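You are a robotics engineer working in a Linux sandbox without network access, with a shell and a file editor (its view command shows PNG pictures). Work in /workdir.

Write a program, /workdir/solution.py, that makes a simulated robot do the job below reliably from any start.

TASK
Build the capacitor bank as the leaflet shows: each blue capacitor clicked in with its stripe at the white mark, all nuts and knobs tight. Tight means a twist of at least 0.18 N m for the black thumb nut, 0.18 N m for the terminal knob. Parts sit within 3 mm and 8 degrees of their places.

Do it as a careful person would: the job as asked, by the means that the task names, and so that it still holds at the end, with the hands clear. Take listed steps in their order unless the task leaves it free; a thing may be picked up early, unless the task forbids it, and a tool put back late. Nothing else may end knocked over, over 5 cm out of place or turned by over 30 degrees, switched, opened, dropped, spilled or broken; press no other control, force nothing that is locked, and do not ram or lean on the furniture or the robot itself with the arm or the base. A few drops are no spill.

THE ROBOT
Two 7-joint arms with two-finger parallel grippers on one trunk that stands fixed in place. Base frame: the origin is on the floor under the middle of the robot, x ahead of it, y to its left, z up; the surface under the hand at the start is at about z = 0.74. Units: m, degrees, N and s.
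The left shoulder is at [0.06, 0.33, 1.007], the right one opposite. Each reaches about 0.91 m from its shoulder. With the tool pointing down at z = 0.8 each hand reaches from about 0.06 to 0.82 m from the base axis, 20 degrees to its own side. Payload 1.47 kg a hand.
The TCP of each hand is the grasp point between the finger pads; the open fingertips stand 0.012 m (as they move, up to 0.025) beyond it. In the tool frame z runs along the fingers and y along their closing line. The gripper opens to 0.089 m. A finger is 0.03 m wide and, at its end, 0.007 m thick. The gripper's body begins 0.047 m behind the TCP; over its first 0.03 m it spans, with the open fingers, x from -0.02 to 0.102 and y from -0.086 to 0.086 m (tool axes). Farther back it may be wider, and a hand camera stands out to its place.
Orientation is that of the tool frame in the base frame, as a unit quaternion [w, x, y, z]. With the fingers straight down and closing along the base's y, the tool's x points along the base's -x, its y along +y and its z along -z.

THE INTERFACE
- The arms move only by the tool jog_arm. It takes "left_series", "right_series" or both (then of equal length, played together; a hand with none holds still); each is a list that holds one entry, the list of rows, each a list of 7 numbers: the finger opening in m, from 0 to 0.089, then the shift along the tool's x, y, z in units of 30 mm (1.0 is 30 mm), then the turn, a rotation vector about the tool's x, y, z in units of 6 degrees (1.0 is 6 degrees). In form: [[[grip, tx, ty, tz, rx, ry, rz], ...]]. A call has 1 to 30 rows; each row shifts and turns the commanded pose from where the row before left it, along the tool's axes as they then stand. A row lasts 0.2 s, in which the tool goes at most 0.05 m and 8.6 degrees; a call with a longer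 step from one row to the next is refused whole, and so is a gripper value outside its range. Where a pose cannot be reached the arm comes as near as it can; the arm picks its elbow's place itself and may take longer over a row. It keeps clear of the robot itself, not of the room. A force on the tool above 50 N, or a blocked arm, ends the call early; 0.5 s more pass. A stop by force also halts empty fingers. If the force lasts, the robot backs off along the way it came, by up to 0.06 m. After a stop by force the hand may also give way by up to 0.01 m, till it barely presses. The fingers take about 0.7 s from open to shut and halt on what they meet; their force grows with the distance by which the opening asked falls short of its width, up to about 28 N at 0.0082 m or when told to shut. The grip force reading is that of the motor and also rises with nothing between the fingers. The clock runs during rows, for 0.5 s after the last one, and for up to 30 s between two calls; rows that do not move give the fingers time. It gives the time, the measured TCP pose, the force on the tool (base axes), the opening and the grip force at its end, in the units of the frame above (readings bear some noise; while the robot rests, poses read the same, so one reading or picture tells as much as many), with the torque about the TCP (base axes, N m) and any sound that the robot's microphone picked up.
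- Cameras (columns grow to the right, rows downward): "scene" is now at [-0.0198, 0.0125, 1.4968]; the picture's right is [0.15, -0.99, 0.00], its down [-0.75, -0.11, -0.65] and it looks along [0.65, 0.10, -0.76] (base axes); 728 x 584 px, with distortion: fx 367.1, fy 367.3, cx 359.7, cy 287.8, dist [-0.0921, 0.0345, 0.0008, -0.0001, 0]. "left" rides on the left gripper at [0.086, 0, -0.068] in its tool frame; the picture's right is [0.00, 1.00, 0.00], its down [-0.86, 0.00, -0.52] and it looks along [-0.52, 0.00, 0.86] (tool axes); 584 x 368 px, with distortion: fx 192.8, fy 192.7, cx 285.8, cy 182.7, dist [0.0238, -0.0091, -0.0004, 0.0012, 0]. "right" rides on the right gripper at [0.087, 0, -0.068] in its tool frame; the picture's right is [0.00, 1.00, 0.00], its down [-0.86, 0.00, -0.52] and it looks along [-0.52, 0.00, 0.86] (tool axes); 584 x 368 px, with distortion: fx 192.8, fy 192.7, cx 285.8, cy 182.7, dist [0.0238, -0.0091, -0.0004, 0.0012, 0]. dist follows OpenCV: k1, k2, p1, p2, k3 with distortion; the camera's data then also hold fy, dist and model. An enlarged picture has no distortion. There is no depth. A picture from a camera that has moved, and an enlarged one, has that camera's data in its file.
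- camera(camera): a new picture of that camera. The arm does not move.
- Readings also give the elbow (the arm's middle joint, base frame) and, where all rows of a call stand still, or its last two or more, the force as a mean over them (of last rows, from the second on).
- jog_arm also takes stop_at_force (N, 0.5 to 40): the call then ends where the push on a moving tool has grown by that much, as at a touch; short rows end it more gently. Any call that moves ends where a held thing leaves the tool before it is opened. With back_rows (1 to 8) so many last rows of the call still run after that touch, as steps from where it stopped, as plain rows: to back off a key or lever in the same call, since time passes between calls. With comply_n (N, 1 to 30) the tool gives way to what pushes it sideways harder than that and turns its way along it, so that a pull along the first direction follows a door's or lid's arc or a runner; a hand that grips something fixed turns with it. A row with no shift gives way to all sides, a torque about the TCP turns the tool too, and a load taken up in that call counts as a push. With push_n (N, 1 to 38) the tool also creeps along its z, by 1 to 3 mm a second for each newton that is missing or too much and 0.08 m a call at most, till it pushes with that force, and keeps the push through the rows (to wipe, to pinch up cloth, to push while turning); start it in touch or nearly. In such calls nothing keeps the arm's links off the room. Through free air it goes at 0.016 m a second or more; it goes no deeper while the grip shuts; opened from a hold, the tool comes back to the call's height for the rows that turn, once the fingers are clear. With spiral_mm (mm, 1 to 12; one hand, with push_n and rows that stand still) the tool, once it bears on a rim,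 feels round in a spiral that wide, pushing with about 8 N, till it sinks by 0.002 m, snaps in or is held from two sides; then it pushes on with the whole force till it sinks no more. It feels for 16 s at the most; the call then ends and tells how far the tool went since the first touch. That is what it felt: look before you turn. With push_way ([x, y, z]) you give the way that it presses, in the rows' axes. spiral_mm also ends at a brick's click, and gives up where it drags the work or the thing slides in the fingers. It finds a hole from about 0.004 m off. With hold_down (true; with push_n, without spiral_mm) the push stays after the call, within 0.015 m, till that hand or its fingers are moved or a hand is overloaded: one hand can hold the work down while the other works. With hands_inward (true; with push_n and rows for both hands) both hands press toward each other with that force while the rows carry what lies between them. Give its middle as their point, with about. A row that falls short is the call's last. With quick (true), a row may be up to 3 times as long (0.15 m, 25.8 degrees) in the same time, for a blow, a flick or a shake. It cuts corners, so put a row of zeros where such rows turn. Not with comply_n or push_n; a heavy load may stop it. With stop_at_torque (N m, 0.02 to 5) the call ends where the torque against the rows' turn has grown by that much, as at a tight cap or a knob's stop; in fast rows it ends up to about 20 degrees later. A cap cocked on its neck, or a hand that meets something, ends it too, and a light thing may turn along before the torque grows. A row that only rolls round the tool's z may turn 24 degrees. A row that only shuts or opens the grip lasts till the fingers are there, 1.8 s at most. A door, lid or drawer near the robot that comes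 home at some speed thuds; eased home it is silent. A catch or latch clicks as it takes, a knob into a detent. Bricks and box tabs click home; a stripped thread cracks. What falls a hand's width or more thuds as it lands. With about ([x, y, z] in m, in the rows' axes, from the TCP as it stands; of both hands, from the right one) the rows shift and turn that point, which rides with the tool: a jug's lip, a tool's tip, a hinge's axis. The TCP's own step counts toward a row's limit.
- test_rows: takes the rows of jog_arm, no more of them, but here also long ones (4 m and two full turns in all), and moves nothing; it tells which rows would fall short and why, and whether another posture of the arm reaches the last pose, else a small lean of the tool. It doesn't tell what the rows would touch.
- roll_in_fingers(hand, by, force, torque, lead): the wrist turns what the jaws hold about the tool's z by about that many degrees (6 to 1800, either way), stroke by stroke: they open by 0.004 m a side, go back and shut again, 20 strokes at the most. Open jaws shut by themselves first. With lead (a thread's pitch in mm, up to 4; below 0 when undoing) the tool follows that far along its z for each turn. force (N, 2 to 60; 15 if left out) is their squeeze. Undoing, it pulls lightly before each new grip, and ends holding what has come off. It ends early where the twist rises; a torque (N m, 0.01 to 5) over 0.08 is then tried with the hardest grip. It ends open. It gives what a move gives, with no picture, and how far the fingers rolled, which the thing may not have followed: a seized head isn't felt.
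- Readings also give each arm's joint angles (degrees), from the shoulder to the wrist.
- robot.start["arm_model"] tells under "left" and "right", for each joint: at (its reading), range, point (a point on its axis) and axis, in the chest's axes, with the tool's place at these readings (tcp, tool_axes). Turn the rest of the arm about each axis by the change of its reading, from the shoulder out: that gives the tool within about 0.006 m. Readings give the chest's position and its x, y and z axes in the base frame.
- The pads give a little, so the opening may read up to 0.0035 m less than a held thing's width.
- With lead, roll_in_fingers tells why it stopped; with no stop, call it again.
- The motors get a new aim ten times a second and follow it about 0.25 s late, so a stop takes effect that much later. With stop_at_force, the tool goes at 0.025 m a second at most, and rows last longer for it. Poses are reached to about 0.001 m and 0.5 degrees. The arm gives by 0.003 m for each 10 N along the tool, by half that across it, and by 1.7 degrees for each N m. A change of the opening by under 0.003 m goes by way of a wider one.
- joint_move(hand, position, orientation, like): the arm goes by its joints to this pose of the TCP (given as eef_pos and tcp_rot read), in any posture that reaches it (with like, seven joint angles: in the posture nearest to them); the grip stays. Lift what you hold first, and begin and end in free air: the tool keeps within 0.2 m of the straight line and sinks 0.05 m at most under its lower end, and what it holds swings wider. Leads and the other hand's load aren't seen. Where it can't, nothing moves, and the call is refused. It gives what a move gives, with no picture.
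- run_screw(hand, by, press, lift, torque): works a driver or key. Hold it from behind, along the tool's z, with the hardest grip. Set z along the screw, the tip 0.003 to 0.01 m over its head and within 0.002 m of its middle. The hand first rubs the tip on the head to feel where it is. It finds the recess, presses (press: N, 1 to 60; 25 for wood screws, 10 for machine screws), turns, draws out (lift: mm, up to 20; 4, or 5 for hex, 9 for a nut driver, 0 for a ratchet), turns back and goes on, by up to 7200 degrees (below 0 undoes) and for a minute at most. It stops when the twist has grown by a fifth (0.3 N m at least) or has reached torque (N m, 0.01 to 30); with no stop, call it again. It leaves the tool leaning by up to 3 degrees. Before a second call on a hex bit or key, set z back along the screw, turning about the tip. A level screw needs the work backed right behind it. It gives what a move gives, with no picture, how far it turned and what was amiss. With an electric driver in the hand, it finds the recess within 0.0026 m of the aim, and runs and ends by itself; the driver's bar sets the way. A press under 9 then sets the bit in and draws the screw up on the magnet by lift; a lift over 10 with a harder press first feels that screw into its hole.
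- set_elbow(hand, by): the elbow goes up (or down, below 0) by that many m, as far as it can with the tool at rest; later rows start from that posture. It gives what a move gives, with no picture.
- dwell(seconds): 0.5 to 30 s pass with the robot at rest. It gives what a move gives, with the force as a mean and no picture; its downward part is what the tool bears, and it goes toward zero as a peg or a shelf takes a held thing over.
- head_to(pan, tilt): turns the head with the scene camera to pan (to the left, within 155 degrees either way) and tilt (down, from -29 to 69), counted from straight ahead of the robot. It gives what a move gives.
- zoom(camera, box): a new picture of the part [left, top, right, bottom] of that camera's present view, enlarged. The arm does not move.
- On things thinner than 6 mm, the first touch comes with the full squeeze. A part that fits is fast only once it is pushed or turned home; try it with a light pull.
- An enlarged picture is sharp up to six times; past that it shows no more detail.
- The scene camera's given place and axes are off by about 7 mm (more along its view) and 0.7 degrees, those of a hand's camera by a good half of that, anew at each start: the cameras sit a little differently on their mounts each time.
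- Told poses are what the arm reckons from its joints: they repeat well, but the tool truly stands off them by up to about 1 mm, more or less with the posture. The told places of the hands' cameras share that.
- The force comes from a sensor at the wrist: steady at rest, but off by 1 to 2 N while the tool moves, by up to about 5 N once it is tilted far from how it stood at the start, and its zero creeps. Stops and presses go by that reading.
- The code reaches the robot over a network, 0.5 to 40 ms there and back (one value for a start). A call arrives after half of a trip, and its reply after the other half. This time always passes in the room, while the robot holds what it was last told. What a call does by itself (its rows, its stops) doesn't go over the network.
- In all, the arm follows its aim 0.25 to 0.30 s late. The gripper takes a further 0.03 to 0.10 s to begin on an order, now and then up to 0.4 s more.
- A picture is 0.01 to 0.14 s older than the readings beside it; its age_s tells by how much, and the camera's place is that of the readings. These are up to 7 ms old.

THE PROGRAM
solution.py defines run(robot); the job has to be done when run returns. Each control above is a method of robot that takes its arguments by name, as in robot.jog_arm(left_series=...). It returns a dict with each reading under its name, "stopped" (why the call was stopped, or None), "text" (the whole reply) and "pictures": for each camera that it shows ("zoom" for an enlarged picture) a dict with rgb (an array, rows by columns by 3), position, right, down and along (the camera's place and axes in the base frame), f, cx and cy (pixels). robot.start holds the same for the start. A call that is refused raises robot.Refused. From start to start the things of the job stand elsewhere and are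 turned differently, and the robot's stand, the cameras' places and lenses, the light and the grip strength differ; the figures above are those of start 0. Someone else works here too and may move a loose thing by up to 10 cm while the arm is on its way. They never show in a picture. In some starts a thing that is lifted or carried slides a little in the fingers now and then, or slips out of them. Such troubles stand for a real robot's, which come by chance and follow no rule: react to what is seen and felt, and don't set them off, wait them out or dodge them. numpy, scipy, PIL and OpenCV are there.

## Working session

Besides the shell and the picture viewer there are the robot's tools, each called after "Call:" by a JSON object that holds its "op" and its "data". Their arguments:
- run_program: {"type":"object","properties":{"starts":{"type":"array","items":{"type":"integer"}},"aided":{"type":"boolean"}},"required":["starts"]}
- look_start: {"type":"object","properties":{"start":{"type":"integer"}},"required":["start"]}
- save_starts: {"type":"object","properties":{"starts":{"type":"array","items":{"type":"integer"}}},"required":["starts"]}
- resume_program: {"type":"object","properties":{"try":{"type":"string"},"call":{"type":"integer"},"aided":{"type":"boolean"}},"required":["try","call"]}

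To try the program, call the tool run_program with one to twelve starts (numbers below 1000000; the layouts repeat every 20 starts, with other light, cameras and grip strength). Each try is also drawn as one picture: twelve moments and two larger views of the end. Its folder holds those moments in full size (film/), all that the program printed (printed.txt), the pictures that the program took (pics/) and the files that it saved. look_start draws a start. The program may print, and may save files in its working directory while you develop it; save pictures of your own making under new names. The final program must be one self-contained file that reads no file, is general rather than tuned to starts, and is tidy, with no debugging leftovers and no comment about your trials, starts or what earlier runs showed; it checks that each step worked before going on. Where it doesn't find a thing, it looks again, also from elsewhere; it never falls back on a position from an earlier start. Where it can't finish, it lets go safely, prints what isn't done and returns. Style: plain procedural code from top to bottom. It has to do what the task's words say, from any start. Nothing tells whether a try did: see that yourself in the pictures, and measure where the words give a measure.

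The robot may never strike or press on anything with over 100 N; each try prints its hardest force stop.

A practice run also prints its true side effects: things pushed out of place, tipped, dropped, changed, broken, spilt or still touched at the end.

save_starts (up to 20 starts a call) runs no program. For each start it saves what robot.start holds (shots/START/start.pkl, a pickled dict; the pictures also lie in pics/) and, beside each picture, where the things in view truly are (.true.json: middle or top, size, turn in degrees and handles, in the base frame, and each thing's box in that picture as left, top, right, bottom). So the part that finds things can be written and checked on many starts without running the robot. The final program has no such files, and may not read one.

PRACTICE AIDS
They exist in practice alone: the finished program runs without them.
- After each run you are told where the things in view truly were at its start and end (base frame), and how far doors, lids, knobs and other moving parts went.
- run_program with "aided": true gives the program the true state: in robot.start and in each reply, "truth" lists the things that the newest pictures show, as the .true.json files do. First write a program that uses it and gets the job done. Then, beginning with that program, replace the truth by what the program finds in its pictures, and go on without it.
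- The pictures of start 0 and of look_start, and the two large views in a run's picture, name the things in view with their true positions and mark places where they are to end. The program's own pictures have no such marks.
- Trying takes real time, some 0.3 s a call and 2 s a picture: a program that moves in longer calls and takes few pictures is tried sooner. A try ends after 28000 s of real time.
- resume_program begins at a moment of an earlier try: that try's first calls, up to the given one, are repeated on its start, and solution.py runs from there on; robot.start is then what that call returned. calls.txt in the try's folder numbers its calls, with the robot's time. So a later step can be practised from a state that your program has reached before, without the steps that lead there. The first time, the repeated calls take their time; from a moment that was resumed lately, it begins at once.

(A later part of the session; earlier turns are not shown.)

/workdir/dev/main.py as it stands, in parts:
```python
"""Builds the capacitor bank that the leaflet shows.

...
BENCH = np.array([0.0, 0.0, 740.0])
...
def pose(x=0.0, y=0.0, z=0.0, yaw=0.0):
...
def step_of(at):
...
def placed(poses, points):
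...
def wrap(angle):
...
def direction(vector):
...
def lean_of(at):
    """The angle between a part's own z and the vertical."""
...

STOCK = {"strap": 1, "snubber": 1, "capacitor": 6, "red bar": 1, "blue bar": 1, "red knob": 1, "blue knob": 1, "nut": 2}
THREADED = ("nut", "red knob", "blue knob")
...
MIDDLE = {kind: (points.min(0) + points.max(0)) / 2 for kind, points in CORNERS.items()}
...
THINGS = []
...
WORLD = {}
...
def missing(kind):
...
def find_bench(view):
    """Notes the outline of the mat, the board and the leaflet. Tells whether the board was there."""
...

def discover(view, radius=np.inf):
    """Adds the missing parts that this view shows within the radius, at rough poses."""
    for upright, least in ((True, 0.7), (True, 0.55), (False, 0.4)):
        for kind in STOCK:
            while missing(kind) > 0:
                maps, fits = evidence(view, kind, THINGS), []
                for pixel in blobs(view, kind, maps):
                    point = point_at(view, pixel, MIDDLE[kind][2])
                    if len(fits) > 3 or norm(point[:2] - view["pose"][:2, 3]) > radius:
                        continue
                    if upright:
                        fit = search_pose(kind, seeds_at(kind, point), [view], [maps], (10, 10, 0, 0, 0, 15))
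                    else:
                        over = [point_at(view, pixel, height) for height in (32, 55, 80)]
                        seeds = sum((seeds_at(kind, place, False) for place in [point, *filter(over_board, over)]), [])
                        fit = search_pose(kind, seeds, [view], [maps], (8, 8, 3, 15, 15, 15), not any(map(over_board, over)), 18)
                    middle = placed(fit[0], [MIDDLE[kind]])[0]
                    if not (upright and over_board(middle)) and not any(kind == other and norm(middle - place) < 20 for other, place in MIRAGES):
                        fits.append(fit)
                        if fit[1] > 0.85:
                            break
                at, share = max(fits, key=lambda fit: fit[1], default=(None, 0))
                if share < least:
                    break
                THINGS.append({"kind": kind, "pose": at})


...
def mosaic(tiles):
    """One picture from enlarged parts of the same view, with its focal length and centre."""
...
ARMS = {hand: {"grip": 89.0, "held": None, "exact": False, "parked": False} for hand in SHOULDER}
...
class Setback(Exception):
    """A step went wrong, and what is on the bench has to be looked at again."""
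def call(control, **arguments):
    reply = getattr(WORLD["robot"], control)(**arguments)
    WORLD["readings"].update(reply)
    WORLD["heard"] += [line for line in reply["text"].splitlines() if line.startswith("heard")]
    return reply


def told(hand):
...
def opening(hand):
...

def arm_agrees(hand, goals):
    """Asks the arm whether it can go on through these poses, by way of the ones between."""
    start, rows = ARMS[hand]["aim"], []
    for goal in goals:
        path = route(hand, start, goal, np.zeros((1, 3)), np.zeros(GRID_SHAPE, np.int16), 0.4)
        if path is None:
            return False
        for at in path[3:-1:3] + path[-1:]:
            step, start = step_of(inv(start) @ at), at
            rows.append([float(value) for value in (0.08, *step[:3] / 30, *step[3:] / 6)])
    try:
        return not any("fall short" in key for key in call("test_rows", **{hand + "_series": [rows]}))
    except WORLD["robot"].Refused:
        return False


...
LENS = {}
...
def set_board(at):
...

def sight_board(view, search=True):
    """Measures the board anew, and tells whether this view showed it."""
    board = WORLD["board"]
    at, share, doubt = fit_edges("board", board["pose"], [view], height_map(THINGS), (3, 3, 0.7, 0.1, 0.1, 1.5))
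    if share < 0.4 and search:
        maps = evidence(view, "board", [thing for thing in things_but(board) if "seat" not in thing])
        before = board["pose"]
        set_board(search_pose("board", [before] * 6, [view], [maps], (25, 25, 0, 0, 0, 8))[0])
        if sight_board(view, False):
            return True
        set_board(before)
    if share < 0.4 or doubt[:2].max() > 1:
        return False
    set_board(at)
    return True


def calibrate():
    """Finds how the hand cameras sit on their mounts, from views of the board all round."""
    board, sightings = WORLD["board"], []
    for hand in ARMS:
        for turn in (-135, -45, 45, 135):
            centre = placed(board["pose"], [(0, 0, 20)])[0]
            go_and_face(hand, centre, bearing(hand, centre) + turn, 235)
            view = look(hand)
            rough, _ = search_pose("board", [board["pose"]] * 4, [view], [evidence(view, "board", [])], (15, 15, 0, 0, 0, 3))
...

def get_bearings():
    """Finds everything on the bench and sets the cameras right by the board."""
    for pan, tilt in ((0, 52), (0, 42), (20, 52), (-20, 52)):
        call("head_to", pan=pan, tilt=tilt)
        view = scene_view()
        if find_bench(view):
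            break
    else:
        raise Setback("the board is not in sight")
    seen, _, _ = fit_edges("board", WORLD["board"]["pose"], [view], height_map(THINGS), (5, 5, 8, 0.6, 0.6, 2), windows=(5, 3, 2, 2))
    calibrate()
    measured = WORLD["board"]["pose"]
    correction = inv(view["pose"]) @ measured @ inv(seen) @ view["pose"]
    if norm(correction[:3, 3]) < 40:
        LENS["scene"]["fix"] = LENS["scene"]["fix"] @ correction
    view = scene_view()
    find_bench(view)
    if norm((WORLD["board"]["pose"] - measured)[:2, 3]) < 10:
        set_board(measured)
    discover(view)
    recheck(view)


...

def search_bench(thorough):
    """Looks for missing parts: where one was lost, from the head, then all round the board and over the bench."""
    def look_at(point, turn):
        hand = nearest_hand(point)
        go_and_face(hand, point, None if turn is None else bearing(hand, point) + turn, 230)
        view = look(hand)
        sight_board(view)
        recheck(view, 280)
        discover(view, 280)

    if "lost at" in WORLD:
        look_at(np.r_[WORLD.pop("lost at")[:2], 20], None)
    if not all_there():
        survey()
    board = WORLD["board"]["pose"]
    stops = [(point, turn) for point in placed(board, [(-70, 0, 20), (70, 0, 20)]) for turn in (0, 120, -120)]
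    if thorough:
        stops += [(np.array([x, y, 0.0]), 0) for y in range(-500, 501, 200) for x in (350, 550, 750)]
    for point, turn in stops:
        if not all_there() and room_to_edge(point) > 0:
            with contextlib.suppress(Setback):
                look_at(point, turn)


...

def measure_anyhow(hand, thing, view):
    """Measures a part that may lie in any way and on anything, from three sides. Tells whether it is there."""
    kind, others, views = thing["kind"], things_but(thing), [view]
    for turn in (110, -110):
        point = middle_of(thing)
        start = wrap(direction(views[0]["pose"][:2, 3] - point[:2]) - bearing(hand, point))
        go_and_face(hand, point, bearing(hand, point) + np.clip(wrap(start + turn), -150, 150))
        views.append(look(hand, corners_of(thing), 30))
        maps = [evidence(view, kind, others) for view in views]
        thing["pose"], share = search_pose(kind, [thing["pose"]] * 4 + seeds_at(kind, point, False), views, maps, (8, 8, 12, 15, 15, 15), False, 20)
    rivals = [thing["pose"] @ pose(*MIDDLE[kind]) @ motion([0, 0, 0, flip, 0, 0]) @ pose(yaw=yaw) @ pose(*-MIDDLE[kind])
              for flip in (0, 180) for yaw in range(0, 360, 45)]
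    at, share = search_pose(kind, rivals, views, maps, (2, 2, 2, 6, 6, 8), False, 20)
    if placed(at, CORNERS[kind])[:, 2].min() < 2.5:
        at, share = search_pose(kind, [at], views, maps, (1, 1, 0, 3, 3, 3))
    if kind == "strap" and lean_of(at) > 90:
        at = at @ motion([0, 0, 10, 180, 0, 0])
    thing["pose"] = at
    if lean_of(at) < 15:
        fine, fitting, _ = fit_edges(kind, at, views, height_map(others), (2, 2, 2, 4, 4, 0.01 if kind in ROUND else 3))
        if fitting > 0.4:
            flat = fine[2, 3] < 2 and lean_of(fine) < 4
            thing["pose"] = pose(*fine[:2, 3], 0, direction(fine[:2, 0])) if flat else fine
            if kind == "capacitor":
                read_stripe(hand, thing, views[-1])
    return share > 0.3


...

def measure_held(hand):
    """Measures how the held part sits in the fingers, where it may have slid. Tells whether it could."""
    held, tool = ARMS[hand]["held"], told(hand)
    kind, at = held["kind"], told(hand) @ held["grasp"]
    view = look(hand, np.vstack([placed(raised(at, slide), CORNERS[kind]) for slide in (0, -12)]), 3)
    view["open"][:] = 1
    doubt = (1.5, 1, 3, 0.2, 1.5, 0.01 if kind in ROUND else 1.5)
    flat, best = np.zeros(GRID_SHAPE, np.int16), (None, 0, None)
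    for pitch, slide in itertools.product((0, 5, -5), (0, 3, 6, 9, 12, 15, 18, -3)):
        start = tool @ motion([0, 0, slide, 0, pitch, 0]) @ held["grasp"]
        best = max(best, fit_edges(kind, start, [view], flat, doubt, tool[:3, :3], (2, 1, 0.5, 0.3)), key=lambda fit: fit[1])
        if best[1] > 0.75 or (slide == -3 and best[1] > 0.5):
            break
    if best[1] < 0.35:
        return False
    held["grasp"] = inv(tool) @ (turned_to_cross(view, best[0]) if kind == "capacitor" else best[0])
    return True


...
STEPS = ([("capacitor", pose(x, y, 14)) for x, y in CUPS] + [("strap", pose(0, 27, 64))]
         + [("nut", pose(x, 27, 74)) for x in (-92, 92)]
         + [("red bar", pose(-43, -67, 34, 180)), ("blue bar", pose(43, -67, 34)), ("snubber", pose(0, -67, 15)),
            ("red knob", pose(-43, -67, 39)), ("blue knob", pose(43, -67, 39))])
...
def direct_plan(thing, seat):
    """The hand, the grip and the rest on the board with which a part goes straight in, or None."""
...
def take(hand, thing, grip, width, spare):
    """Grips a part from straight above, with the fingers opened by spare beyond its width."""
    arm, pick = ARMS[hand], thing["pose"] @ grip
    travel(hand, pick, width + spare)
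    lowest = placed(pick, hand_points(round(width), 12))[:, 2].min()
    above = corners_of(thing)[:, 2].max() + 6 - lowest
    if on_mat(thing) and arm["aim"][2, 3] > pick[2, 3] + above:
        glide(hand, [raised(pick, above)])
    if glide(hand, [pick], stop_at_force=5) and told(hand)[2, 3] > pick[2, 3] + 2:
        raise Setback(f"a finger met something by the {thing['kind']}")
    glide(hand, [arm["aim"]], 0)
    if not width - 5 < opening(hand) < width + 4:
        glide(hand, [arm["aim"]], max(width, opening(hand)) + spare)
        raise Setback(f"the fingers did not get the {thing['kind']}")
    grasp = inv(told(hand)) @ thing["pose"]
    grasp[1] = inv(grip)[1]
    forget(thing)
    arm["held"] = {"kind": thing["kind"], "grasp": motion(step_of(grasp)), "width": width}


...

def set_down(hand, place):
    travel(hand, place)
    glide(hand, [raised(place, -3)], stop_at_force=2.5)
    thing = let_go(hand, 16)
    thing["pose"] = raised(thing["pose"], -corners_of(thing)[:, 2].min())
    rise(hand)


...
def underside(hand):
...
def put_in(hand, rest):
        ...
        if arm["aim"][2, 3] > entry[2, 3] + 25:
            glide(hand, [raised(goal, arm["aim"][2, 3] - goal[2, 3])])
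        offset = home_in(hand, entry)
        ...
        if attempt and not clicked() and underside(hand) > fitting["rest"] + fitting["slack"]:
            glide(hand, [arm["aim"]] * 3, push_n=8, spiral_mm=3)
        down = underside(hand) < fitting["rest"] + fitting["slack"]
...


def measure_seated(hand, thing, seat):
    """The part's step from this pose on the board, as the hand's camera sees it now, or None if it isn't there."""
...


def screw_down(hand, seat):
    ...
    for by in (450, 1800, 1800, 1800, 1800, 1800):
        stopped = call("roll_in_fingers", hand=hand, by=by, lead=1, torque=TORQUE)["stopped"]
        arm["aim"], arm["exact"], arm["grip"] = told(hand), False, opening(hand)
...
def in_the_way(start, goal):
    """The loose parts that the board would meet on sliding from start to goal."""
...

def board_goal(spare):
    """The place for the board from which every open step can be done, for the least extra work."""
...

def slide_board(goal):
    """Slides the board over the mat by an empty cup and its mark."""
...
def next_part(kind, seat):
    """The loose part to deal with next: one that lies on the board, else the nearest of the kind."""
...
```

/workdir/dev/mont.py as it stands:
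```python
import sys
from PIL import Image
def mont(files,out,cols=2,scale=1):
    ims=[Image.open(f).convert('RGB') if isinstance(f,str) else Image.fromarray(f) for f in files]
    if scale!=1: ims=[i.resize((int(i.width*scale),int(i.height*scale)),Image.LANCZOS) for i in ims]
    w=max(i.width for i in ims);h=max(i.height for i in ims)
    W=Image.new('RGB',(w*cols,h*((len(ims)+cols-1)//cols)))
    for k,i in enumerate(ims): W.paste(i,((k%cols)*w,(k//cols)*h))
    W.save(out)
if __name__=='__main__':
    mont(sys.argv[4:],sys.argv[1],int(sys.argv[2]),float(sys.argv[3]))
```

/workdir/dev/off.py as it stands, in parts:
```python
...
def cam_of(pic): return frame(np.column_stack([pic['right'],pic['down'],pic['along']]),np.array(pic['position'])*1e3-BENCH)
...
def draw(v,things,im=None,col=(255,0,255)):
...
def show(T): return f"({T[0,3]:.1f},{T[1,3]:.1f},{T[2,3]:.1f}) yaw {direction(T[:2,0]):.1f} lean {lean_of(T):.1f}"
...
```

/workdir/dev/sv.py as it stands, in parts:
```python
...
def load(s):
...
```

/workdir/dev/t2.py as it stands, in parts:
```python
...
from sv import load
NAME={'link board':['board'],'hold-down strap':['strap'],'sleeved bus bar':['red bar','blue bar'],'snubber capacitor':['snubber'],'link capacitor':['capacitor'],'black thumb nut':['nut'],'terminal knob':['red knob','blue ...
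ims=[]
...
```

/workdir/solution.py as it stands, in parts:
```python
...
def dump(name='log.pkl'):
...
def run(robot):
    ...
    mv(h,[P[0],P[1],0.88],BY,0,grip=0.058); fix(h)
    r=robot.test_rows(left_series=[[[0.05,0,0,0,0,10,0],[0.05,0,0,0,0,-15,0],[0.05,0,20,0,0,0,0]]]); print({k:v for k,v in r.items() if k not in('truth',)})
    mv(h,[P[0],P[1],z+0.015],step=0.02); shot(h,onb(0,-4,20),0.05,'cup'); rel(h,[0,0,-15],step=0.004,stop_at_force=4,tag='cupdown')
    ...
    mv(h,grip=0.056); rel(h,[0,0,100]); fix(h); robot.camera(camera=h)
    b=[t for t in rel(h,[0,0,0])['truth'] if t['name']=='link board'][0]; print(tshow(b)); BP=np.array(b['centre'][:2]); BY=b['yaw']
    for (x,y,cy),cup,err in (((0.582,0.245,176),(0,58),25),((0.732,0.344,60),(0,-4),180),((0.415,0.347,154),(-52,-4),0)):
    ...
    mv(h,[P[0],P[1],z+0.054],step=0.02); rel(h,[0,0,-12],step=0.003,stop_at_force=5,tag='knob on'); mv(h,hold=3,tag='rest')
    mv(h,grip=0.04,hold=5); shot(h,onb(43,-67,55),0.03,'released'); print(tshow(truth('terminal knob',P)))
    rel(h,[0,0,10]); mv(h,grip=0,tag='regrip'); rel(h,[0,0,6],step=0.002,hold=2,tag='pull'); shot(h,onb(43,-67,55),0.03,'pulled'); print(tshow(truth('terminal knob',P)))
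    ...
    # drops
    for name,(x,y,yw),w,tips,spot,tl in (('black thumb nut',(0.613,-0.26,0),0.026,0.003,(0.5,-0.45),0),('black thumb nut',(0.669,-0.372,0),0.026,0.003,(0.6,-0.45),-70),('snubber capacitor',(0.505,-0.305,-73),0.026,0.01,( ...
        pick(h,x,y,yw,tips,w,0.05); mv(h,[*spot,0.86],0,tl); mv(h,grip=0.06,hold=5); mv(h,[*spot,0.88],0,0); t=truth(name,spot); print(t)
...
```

```bash
cd /workdir/dev; cat > harness.py <<'E'


# ================= development harness =================
import pickle, sys, traceback, copy, time as _time
_PICS=[]; _F=None; _G=globals(); _STAT={'drops':0}
def _t(): return WORLD['readings'].get('time_s')
def _p(T): return f"({T[0,3]:.1f},{T[1,3]:.1f},{T[2,3]:.1f}|{direction(T[:2,0]):.1f},{lean_of(T):.1f})"
def _log(s):
    _F.write(f"{_t():7.1f} #{len(_PICS):3d} {s}\n"); _F.flush()
def _fmt(a):
    if isinstance(a,np.ndarray): return _p(a) if a.shape==(4,4) else str(np.round(a,2).tolist()) if a.size<8 else '..'
    if isinstance(a,dict): return a['kind']+_p(a['pose']) if 'kind' in a and 'pose' in a else 'view' if 'rgb' in a else '{}'
    if isinstance(a,(tuple,list)): return '['+','.join(map(_fmt,a[:5]))+']'
    if isinstance(a,float): return f"{a:.2f}"
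    return str(a)
_NAME={'board':'link board','strap':'hold-down strap','red bar':'sleeved bus bar','blue bar':'sleeved bus bar','snubber':'snubber capacitor','capacitor':'link capacitor','nut':'black thumb nut','red knob':'terminal knob','blue knob':'terminal knob'}
def _truth(kind,at):
    m=placed(at,[MIDDLE[kind]])[0]; c=[t for t in WORLD['readings'].get('truth',[]) if t['name']==_NAME[kind]]
    if not c: return ''
    t=min(c,key=lambda t:norm(np.array(t['centre'])*1e3-BENCH-m)); d=m-(np.array(t['centre'])*1e3-BENCH)
    return f" TRUTH d={np.round(d,1).tolist()} dyaw={wrap(direction(at[:2,0])-t['yaw']):.1f} tilt={t['tilt']}"
def _trace(name,after=None,before=False):
    f=_G[name]
    def g(*a,**k):
        if before: _log(f"> {name} {' '.join(map(_fmt,a))}")
        c=_time.process_time(); r=f(*a,**k)
        _log(f"{name} {'' if before else ' '.join(map(_fmt,a))} -> {_fmt(r)} {after(r,*a) if after else ''} [{_time.process_time()-c:.1f}]")
        return r
    _G[name]=g
_new_view=new_view
def new_view(rgb,camera,focal,centre,cover=()):
    _PICS.append(dict(jpg=cv2.imencode('.jpg',np.ascontiguousarray(rgb),[1,96,cv2.IMWRITE_JPEG_SAMPLING_FACTOR,cv2.IMWRITE_JPEG_SAMPLING_FACTOR_444])[1],args=(camera,focal,centre,cover),things=copy.deepcopy(THINGS),arms=copy.deepcopy(ARMS),told={h:told(h) for h in ARMS},outline=WORLD.get('outline'),lens=copy.deepcopy(LENS),tag=sys._getframe(2).f_code.co_name,t=_t(),truth=WORLD['readings'].get('truth')))
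    return _new_view(rgb,camera,focal,centre,cover)
_call=call
def call(control,**a):
    try: r=_call(control,**a)
    except WORLD['robot'].Refused as e:
        _log(f"   REFUSED {control} {str(e)[:200]}"); raise
    h=a.get('hand') or ('left' if 'left_series' in a else 'right')
    heard=[l for l in r['text'].splitlines() if l.startswith('heard')]
    opt={k:v for k,v in a.items() if k in('stop_at_force','push_n','spiral_mm','by')}
    if control in('jog_arm','roll_in_fingers') and (opt or r['stopped'] or heard):
        ex={k:v for k,v in r.items() if not k.startswith(('left_','right_','chest','head','time','text','pict','truth','stopped'))}
        _log(f"   {control} {opt} at {_p(told(h))} F={r[h+'_force']} w={opening(h):.1f} {r['stopped'] or ''} {ex}")
    elif heard: _log(f"   {control} {heard}")
    if control=='test_rows' and any('fall short' in k for k in r): _log('   test_rows '+r['text'][:300].replace('\n',' '))
    return r
_fit=fit_edges
def fit_edges(kind,*a,**k):
    r=_fit(kind,*a,**k); _STAT['fit']=f"share {r[1]:.2f} doubt {np.round(r[2],2).tolist()}"
    _STAT['best']=max(_STAT.get('best',0),r[1]); return r
def _best(): return f"best {_STAT.pop('best',0):.2f}"
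_setback=Setback.__init__
def _sb(self,m): Exception.__init__(self,m); _log('SETBACK '+m)
Setback.__init__=_sb
_trace('calibrate',lambda r:str({h:np.round(step_of(LENS[h]['fix']),2).tolist() for h in ARMS})+_p(WORLD['board']['pose'])+_truth('board',WORLD['board']['pose']))
_trace('get_bearings',lambda r:str(np.round(step_of(LENS['scene']['fix']),2).tolist())+''.join('\n      '+_fmt(t)+(_truth(t['kind'],t['pose']) if t['kind']!='leaflet' else '') for t in THINGS))
_trace('sight_board',lambda r,*a:_p(WORLD['board']['pose'])+_STAT['fit']+_best()[:0])
_trace('inspect',lambda r,h,t,*a:_truth(t['kind'],t['pose'])+' '+_STAT['fit']+_best()[:0])
_trace('measure_anyhow')
_trace('measure_held',lambda r,h:str(np.round(step_of(inv(ARMS[h]['held']['grasp'])@np.diag([1,-1,-1,1.])),1).tolist())+_best()+_truth(ARMS[h]['held']['kind'],told(h)@ARMS[h]['held']['grasp']))
_trace('measure_seated',lambda r,*a:_best())
_trace('board_goal'); _trace('slide_board',before=True); _trace('survey',lambda r:str({k:missing(k) for k in STOCK if missing(k)}))
_trace('search_bench',lambda r,*a:str({k:missing(k) for k in STOCK if missing(k)}),True)
_trace('take',lambda r,h,*a:f"w={opening(h):.1f}"); _trace('set_down',before=True); _trace('shift',before=True); _trace('put_in',lambda r,h,*a:f"under {underside(h):.1f}"); _trace('work_on',before=True); _trace('arm_agrees')
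_home=home_in
def home_in(h,g):
    r=_home(h,g); _log(f"   home_in off {np.round(r[:2,3],2).tolist()} miss {np.round((g-told(h))[:3,3],2).tolist()}"); return r
_disc=discover
def discover(*a):
    n=len(THINGS); _disc(*a); _log('discover '+' '.join(_fmt(t) for t in THINGS[n:n+4]))
_rech=recheck
def recheck(*a):
    b=list(THINGS); r=_rech(*a)
    if r: _log('recheck lost '+' '.join(_fmt(t) for t in b if not any(t is o for o in THINGS)))
    return r
_run=run
def run(robot):
    global _F
    _F=open('log.txt','w'); WORLD['readings']=dict(robot.start)
    try: _run(robot)
    except BaseException: traceback.print_exc(file=sys.stdout)
    finally:
        _log('END'); print('sim',_t(),'pics',len(_PICS)); pickle.dump(_PICS,open('views.pkl','wb'))
E
cat > mk.sh <<'E'
#!/bin/bash
cd /workdir/dev; cat src/*.py > main.py; cat main.py "$@" > ../solution.py; python3 -m py_compile ../solution.py && python3 -m pyflakes main.py 2>/dev/null; true
E
chmod +x mk.sh; ./mk.sh harness.py
cat >> off.py <<'E'
def views(r): return pickle.load(open(glob.glob(f'/workdir/runs/{r}*/views.pkl')[0],'rb'))
def restore(e):
    THINGS[:]=pickle.loads(pickle.dumps(e['things'])); LENS.update(e['lens'])
    for h in ARMS: ARMS[h]=pickle.loads(pickle.dumps(e['arms'][h]))
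    if THINGS: WORLD['board']=THINGS[0]; WORLD['outline']=e['outline']; WORLD['goal']=THINGS[0]['pose']
    return new_view(cv2.imdecode(e['jpg'],1),*e['args'])
E
cat > v.py <<'E'
from off import *
# v.py run i,j,k-l [cols] [scale] [raw]: pictures (numbered as "#" after taking) with the things known at the next picture
V=views(sys.argv[1]); ii=[]
for p in sys.argv[2].split(','): a=list(map(int,p.split('-'))); ii+=range(a[0],a[-1]+1)
ims=[]
for i in ii:
    v=restore(V[i-1]); n=V[min(i,len(V)-1)]; th=list(n['things'])
    th+=[{'kind':a['held']['kind'],'pose':V[i-1]['told'][h]@a['held']['grasp']} for h,a in n['arms'].items() if a['held'] and V[i-1]['arms'][h]['held']]
    im=draw(v,[] if 'raw' in sys.argv else [t for t in th if t['kind']!='board' or 'board' in sys.argv])
    if im.shape[1]>600: im=cv2.resize(im,(584,int(584*im.shape[0]/im.shape[1])),interpolation=cv2.INTER_AREA) if len(ii)>2 else im
    cv2.putText(im,f"{i} {V[i-1]['tag']} {V[i-1]['t']}",(4,16),0,0.55,(255,255,0),1); ims.append(im)
mont(ims,'/workdir/pics/a.png',int(sys.argv[3]) if len(sys.argv)>3 else 3,float(sys.argv[4]) if len(sys.argv)>4 else 1)
E
cat > t3.py <<'E'
# offline planner check on the surveyed layouts
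from off import *
from sv import load
for s in map(int,sys.argv[1:]):
    L=load(s); tiles=[e['pic'] for e in L if e['tag']=='tile']
    rgb,f,c=mosaic(tiles); v=new_view(rgb,cam_of(tiles[0]),f,c); THINGS.clear()
    find_bench(v); discover(v); recheck(v)
    WORLD['readings']={h+'_joint angles':[0]*7 for h in ARMS}
    t0=time.time(); now=WORLD['board']['pose']; g0=board_goal(2); g=now if np.allclose(g0,now) else board_goal(10); WORLD['goal']=g
    out=f"{s} board {show(now)} shift {(g-now)[:2,3]} clear {[t['kind'] for t in in_the_way(now,g)]} {time.time()-t0:.1f}s |"
    for t in in_the_way(now,g): t['pose']=pose(*(400,0))@t['pose']@pose(z=0); t['far']=1
    set_board(g)
    for kind,seat in STEPS:
        t=next_part(kind,seat); t0=time.time(); p=direct_plan(t,seat)
        out+=f" {kind[:3]}:{p[0][0] if p else '*' if 'far' in t else 'X'}"
        t.update(seat=seat,pose=g@seat)
    print(out)
E
python3 t3.py $(seq 0 19)
```

```text
0 board (609.3,61.6,-0.0) yaw -98.9 lean 0.0 shift [0. 0.] clear [] 0.1s | cap:l cap:l cap:l cap:l cap:l cap:X str:r nut:X nut:X red:l blu:r snu:r red:X blu:r
1 board (511.1,-55.4,-0.0) yaw -96.5 lean 0.0 shift [0. 0.] clear [] 0.1s | cap:r cap:r cap:r cap:l cap:l cap:l str:r nut:r nut:r red:l blu:r snu:r red:r blu:r
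2 board (630.8,-74.7,-0.0) yaw -91.1 lean 0.0 shift [-10. -10.] clear [] 0.1s | cap:X cap:r cap:X cap:l cap:l cap:X str:r nut:r nut:r red:l blu:r snu:r red:r blu:r
3 board (680.1,9.3,0.0) yaw -88.7 lean 0.0 shift [-70.   0.] clear ['strap'] 0.2s | cap:l cap:l cap:X cap:X cap:X cap:l str:* nut:X nut:r red:l blu:r snu:r red:r blu:r
4 board (628.7,9.5,-0.0) yaw -84.9 lean 0.0 shift [-30.  30.] clear [] 0.1s | cap:l cap:l cap:X cap:l cap:l cap:X str:l nut:X nut:r red:l blu:r snu:r red:r blu:r
5 board (663.2,55.7,-0.0) yaw -90.6 lean 0.0 shift [-50.  10.] clear ['red bar'] 0.2s | cap:l cap:l cap:l cap:l cap:X cap:X str:l nut:X nut:X red:* blu:X snu:r red:X blu:r
6 board (627.5,-14.2,-0.0) yaw -174.0 lean 0.0 shift [-60.   0.] clear ['strap'] 0.2s | cap:l cap:l cap:l cap:l cap:X cap:l str:* nut:r nut:X red:l blu:r snu:r red:X blu:r
7 board (588.8,56.0,0.0) yaw -91.9 lean 0.0 shift [0. 0.] clear [] 0.1s | cap:l cap:l cap:l cap:l cap:X cap:l str:r nut:l nut:r red:l blu:r snu:r red:X blu:r
8 board (646.6,-16.7,-0.0) yaw -100.5 lean 0.0 shift [-30.  10.] clear [] 0.1s | cap:l cap:r cap:X cap:X cap:l cap:l str:r nut:X nut:r red:l blu:r snu:r red:r blu:r
9 board (587.3,-129.6,-0.0) yaw -96.2 lean 0.0 shift [0. 0.] clear [] 0.1s | cap:r cap:r cap:r cap:l cap:r cap:X str:r nut:r nut:r red:l blu:r snu:r red:X blu:r
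10 board (508.6,72.2,-0.0) yaw -86.7 lean 0.0 shift [0. 0.] clear [] 0.1s | cap:l cap:l cap:l cap:r cap:l cap:l str:l nut:r nut:l red:l blu:X snu:r red:r blu:r
11 board (559.6,-8.8,-0.0) yaw -92.9 lean 0.0 shift [0. 0.] clear [] 0.1s | cap:X cap:l cap:l cap:l cap:l cap:l str:l nut:r nut:r red:l blu:r snu:r red:r blu:r
12 board (648.7,-15.8,-0.0) yaw -93.0 lean 0.0 shift [-90.   0.] clear ['strap'] 0.2s | cap:l cap:l cap:X cap:l cap:X cap:l str:* nut:r nut:X red:l blu:r snu:r red:X blu:r
13 board (616.6,101.9,-0.0) yaw -88.7 lean 0.0 shift [0. 0.] clear [] 0.1s | cap:l cap:l cap:l cap:l cap:X cap:l str:l nut:X nut:X red:l blu:r snu:X red:r blu:r
14 board (392.6,169.0,-0.0) yaw 92.3 lean 0.0 shift [0. 0.] clear [] 0.1s | cap:l cap:l cap:l cap:l cap:X cap:l str:r nut:r nut:l red:l blu:l snu:r red:r blu:l
15 board (581.6,50.8,-0.0) yaw -90.1 lean 0.0 shift [0. 0.] clear [] 0.1s | cap:l cap:l cap:r cap:l cap:l cap:l str:l nut:X nut:X red:l blu:r snu:l red:r blu:r
16 board (717.5,-78.6,0.0) yaw 109.1 lean 0.0 shift [-90. -30.] clear [] 0.1s | cap:X cap:l cap:X cap:X cap:X cap:X str:r nut:X nut:X red:X blu:r snu:r red:r blu:r
17 board (587.4,-18.4,-0.0) yaw -95.0 lean 0.0 shift [-20.  10.] clear [] 0.1s | cap:l cap:l cap:l cap:X cap:l cap:l str:r nut:X nut:X red:l blu:r snu:r red:r blu:r
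18 board (647.0,55.7,-0.0) yaw -90.1 lean 0.0 shift [-30.  20.] clear ['strap'] 0.1s | cap:l cap:l cap:l cap:l cap:l cap:l str:* nut:X nut:r red:X blu:r snu:r red:X blu:r
19 board (705.3,-106.5,-0.0) yaw -94.7 lean 0.0 shift [-60. -40.] clear ['blue bar'] 0.2s | cap:X cap:X cap:r cap:X cap:X cap:X str:r nut:r nut:r red:X blu:* snu:r red:r blu:r
```

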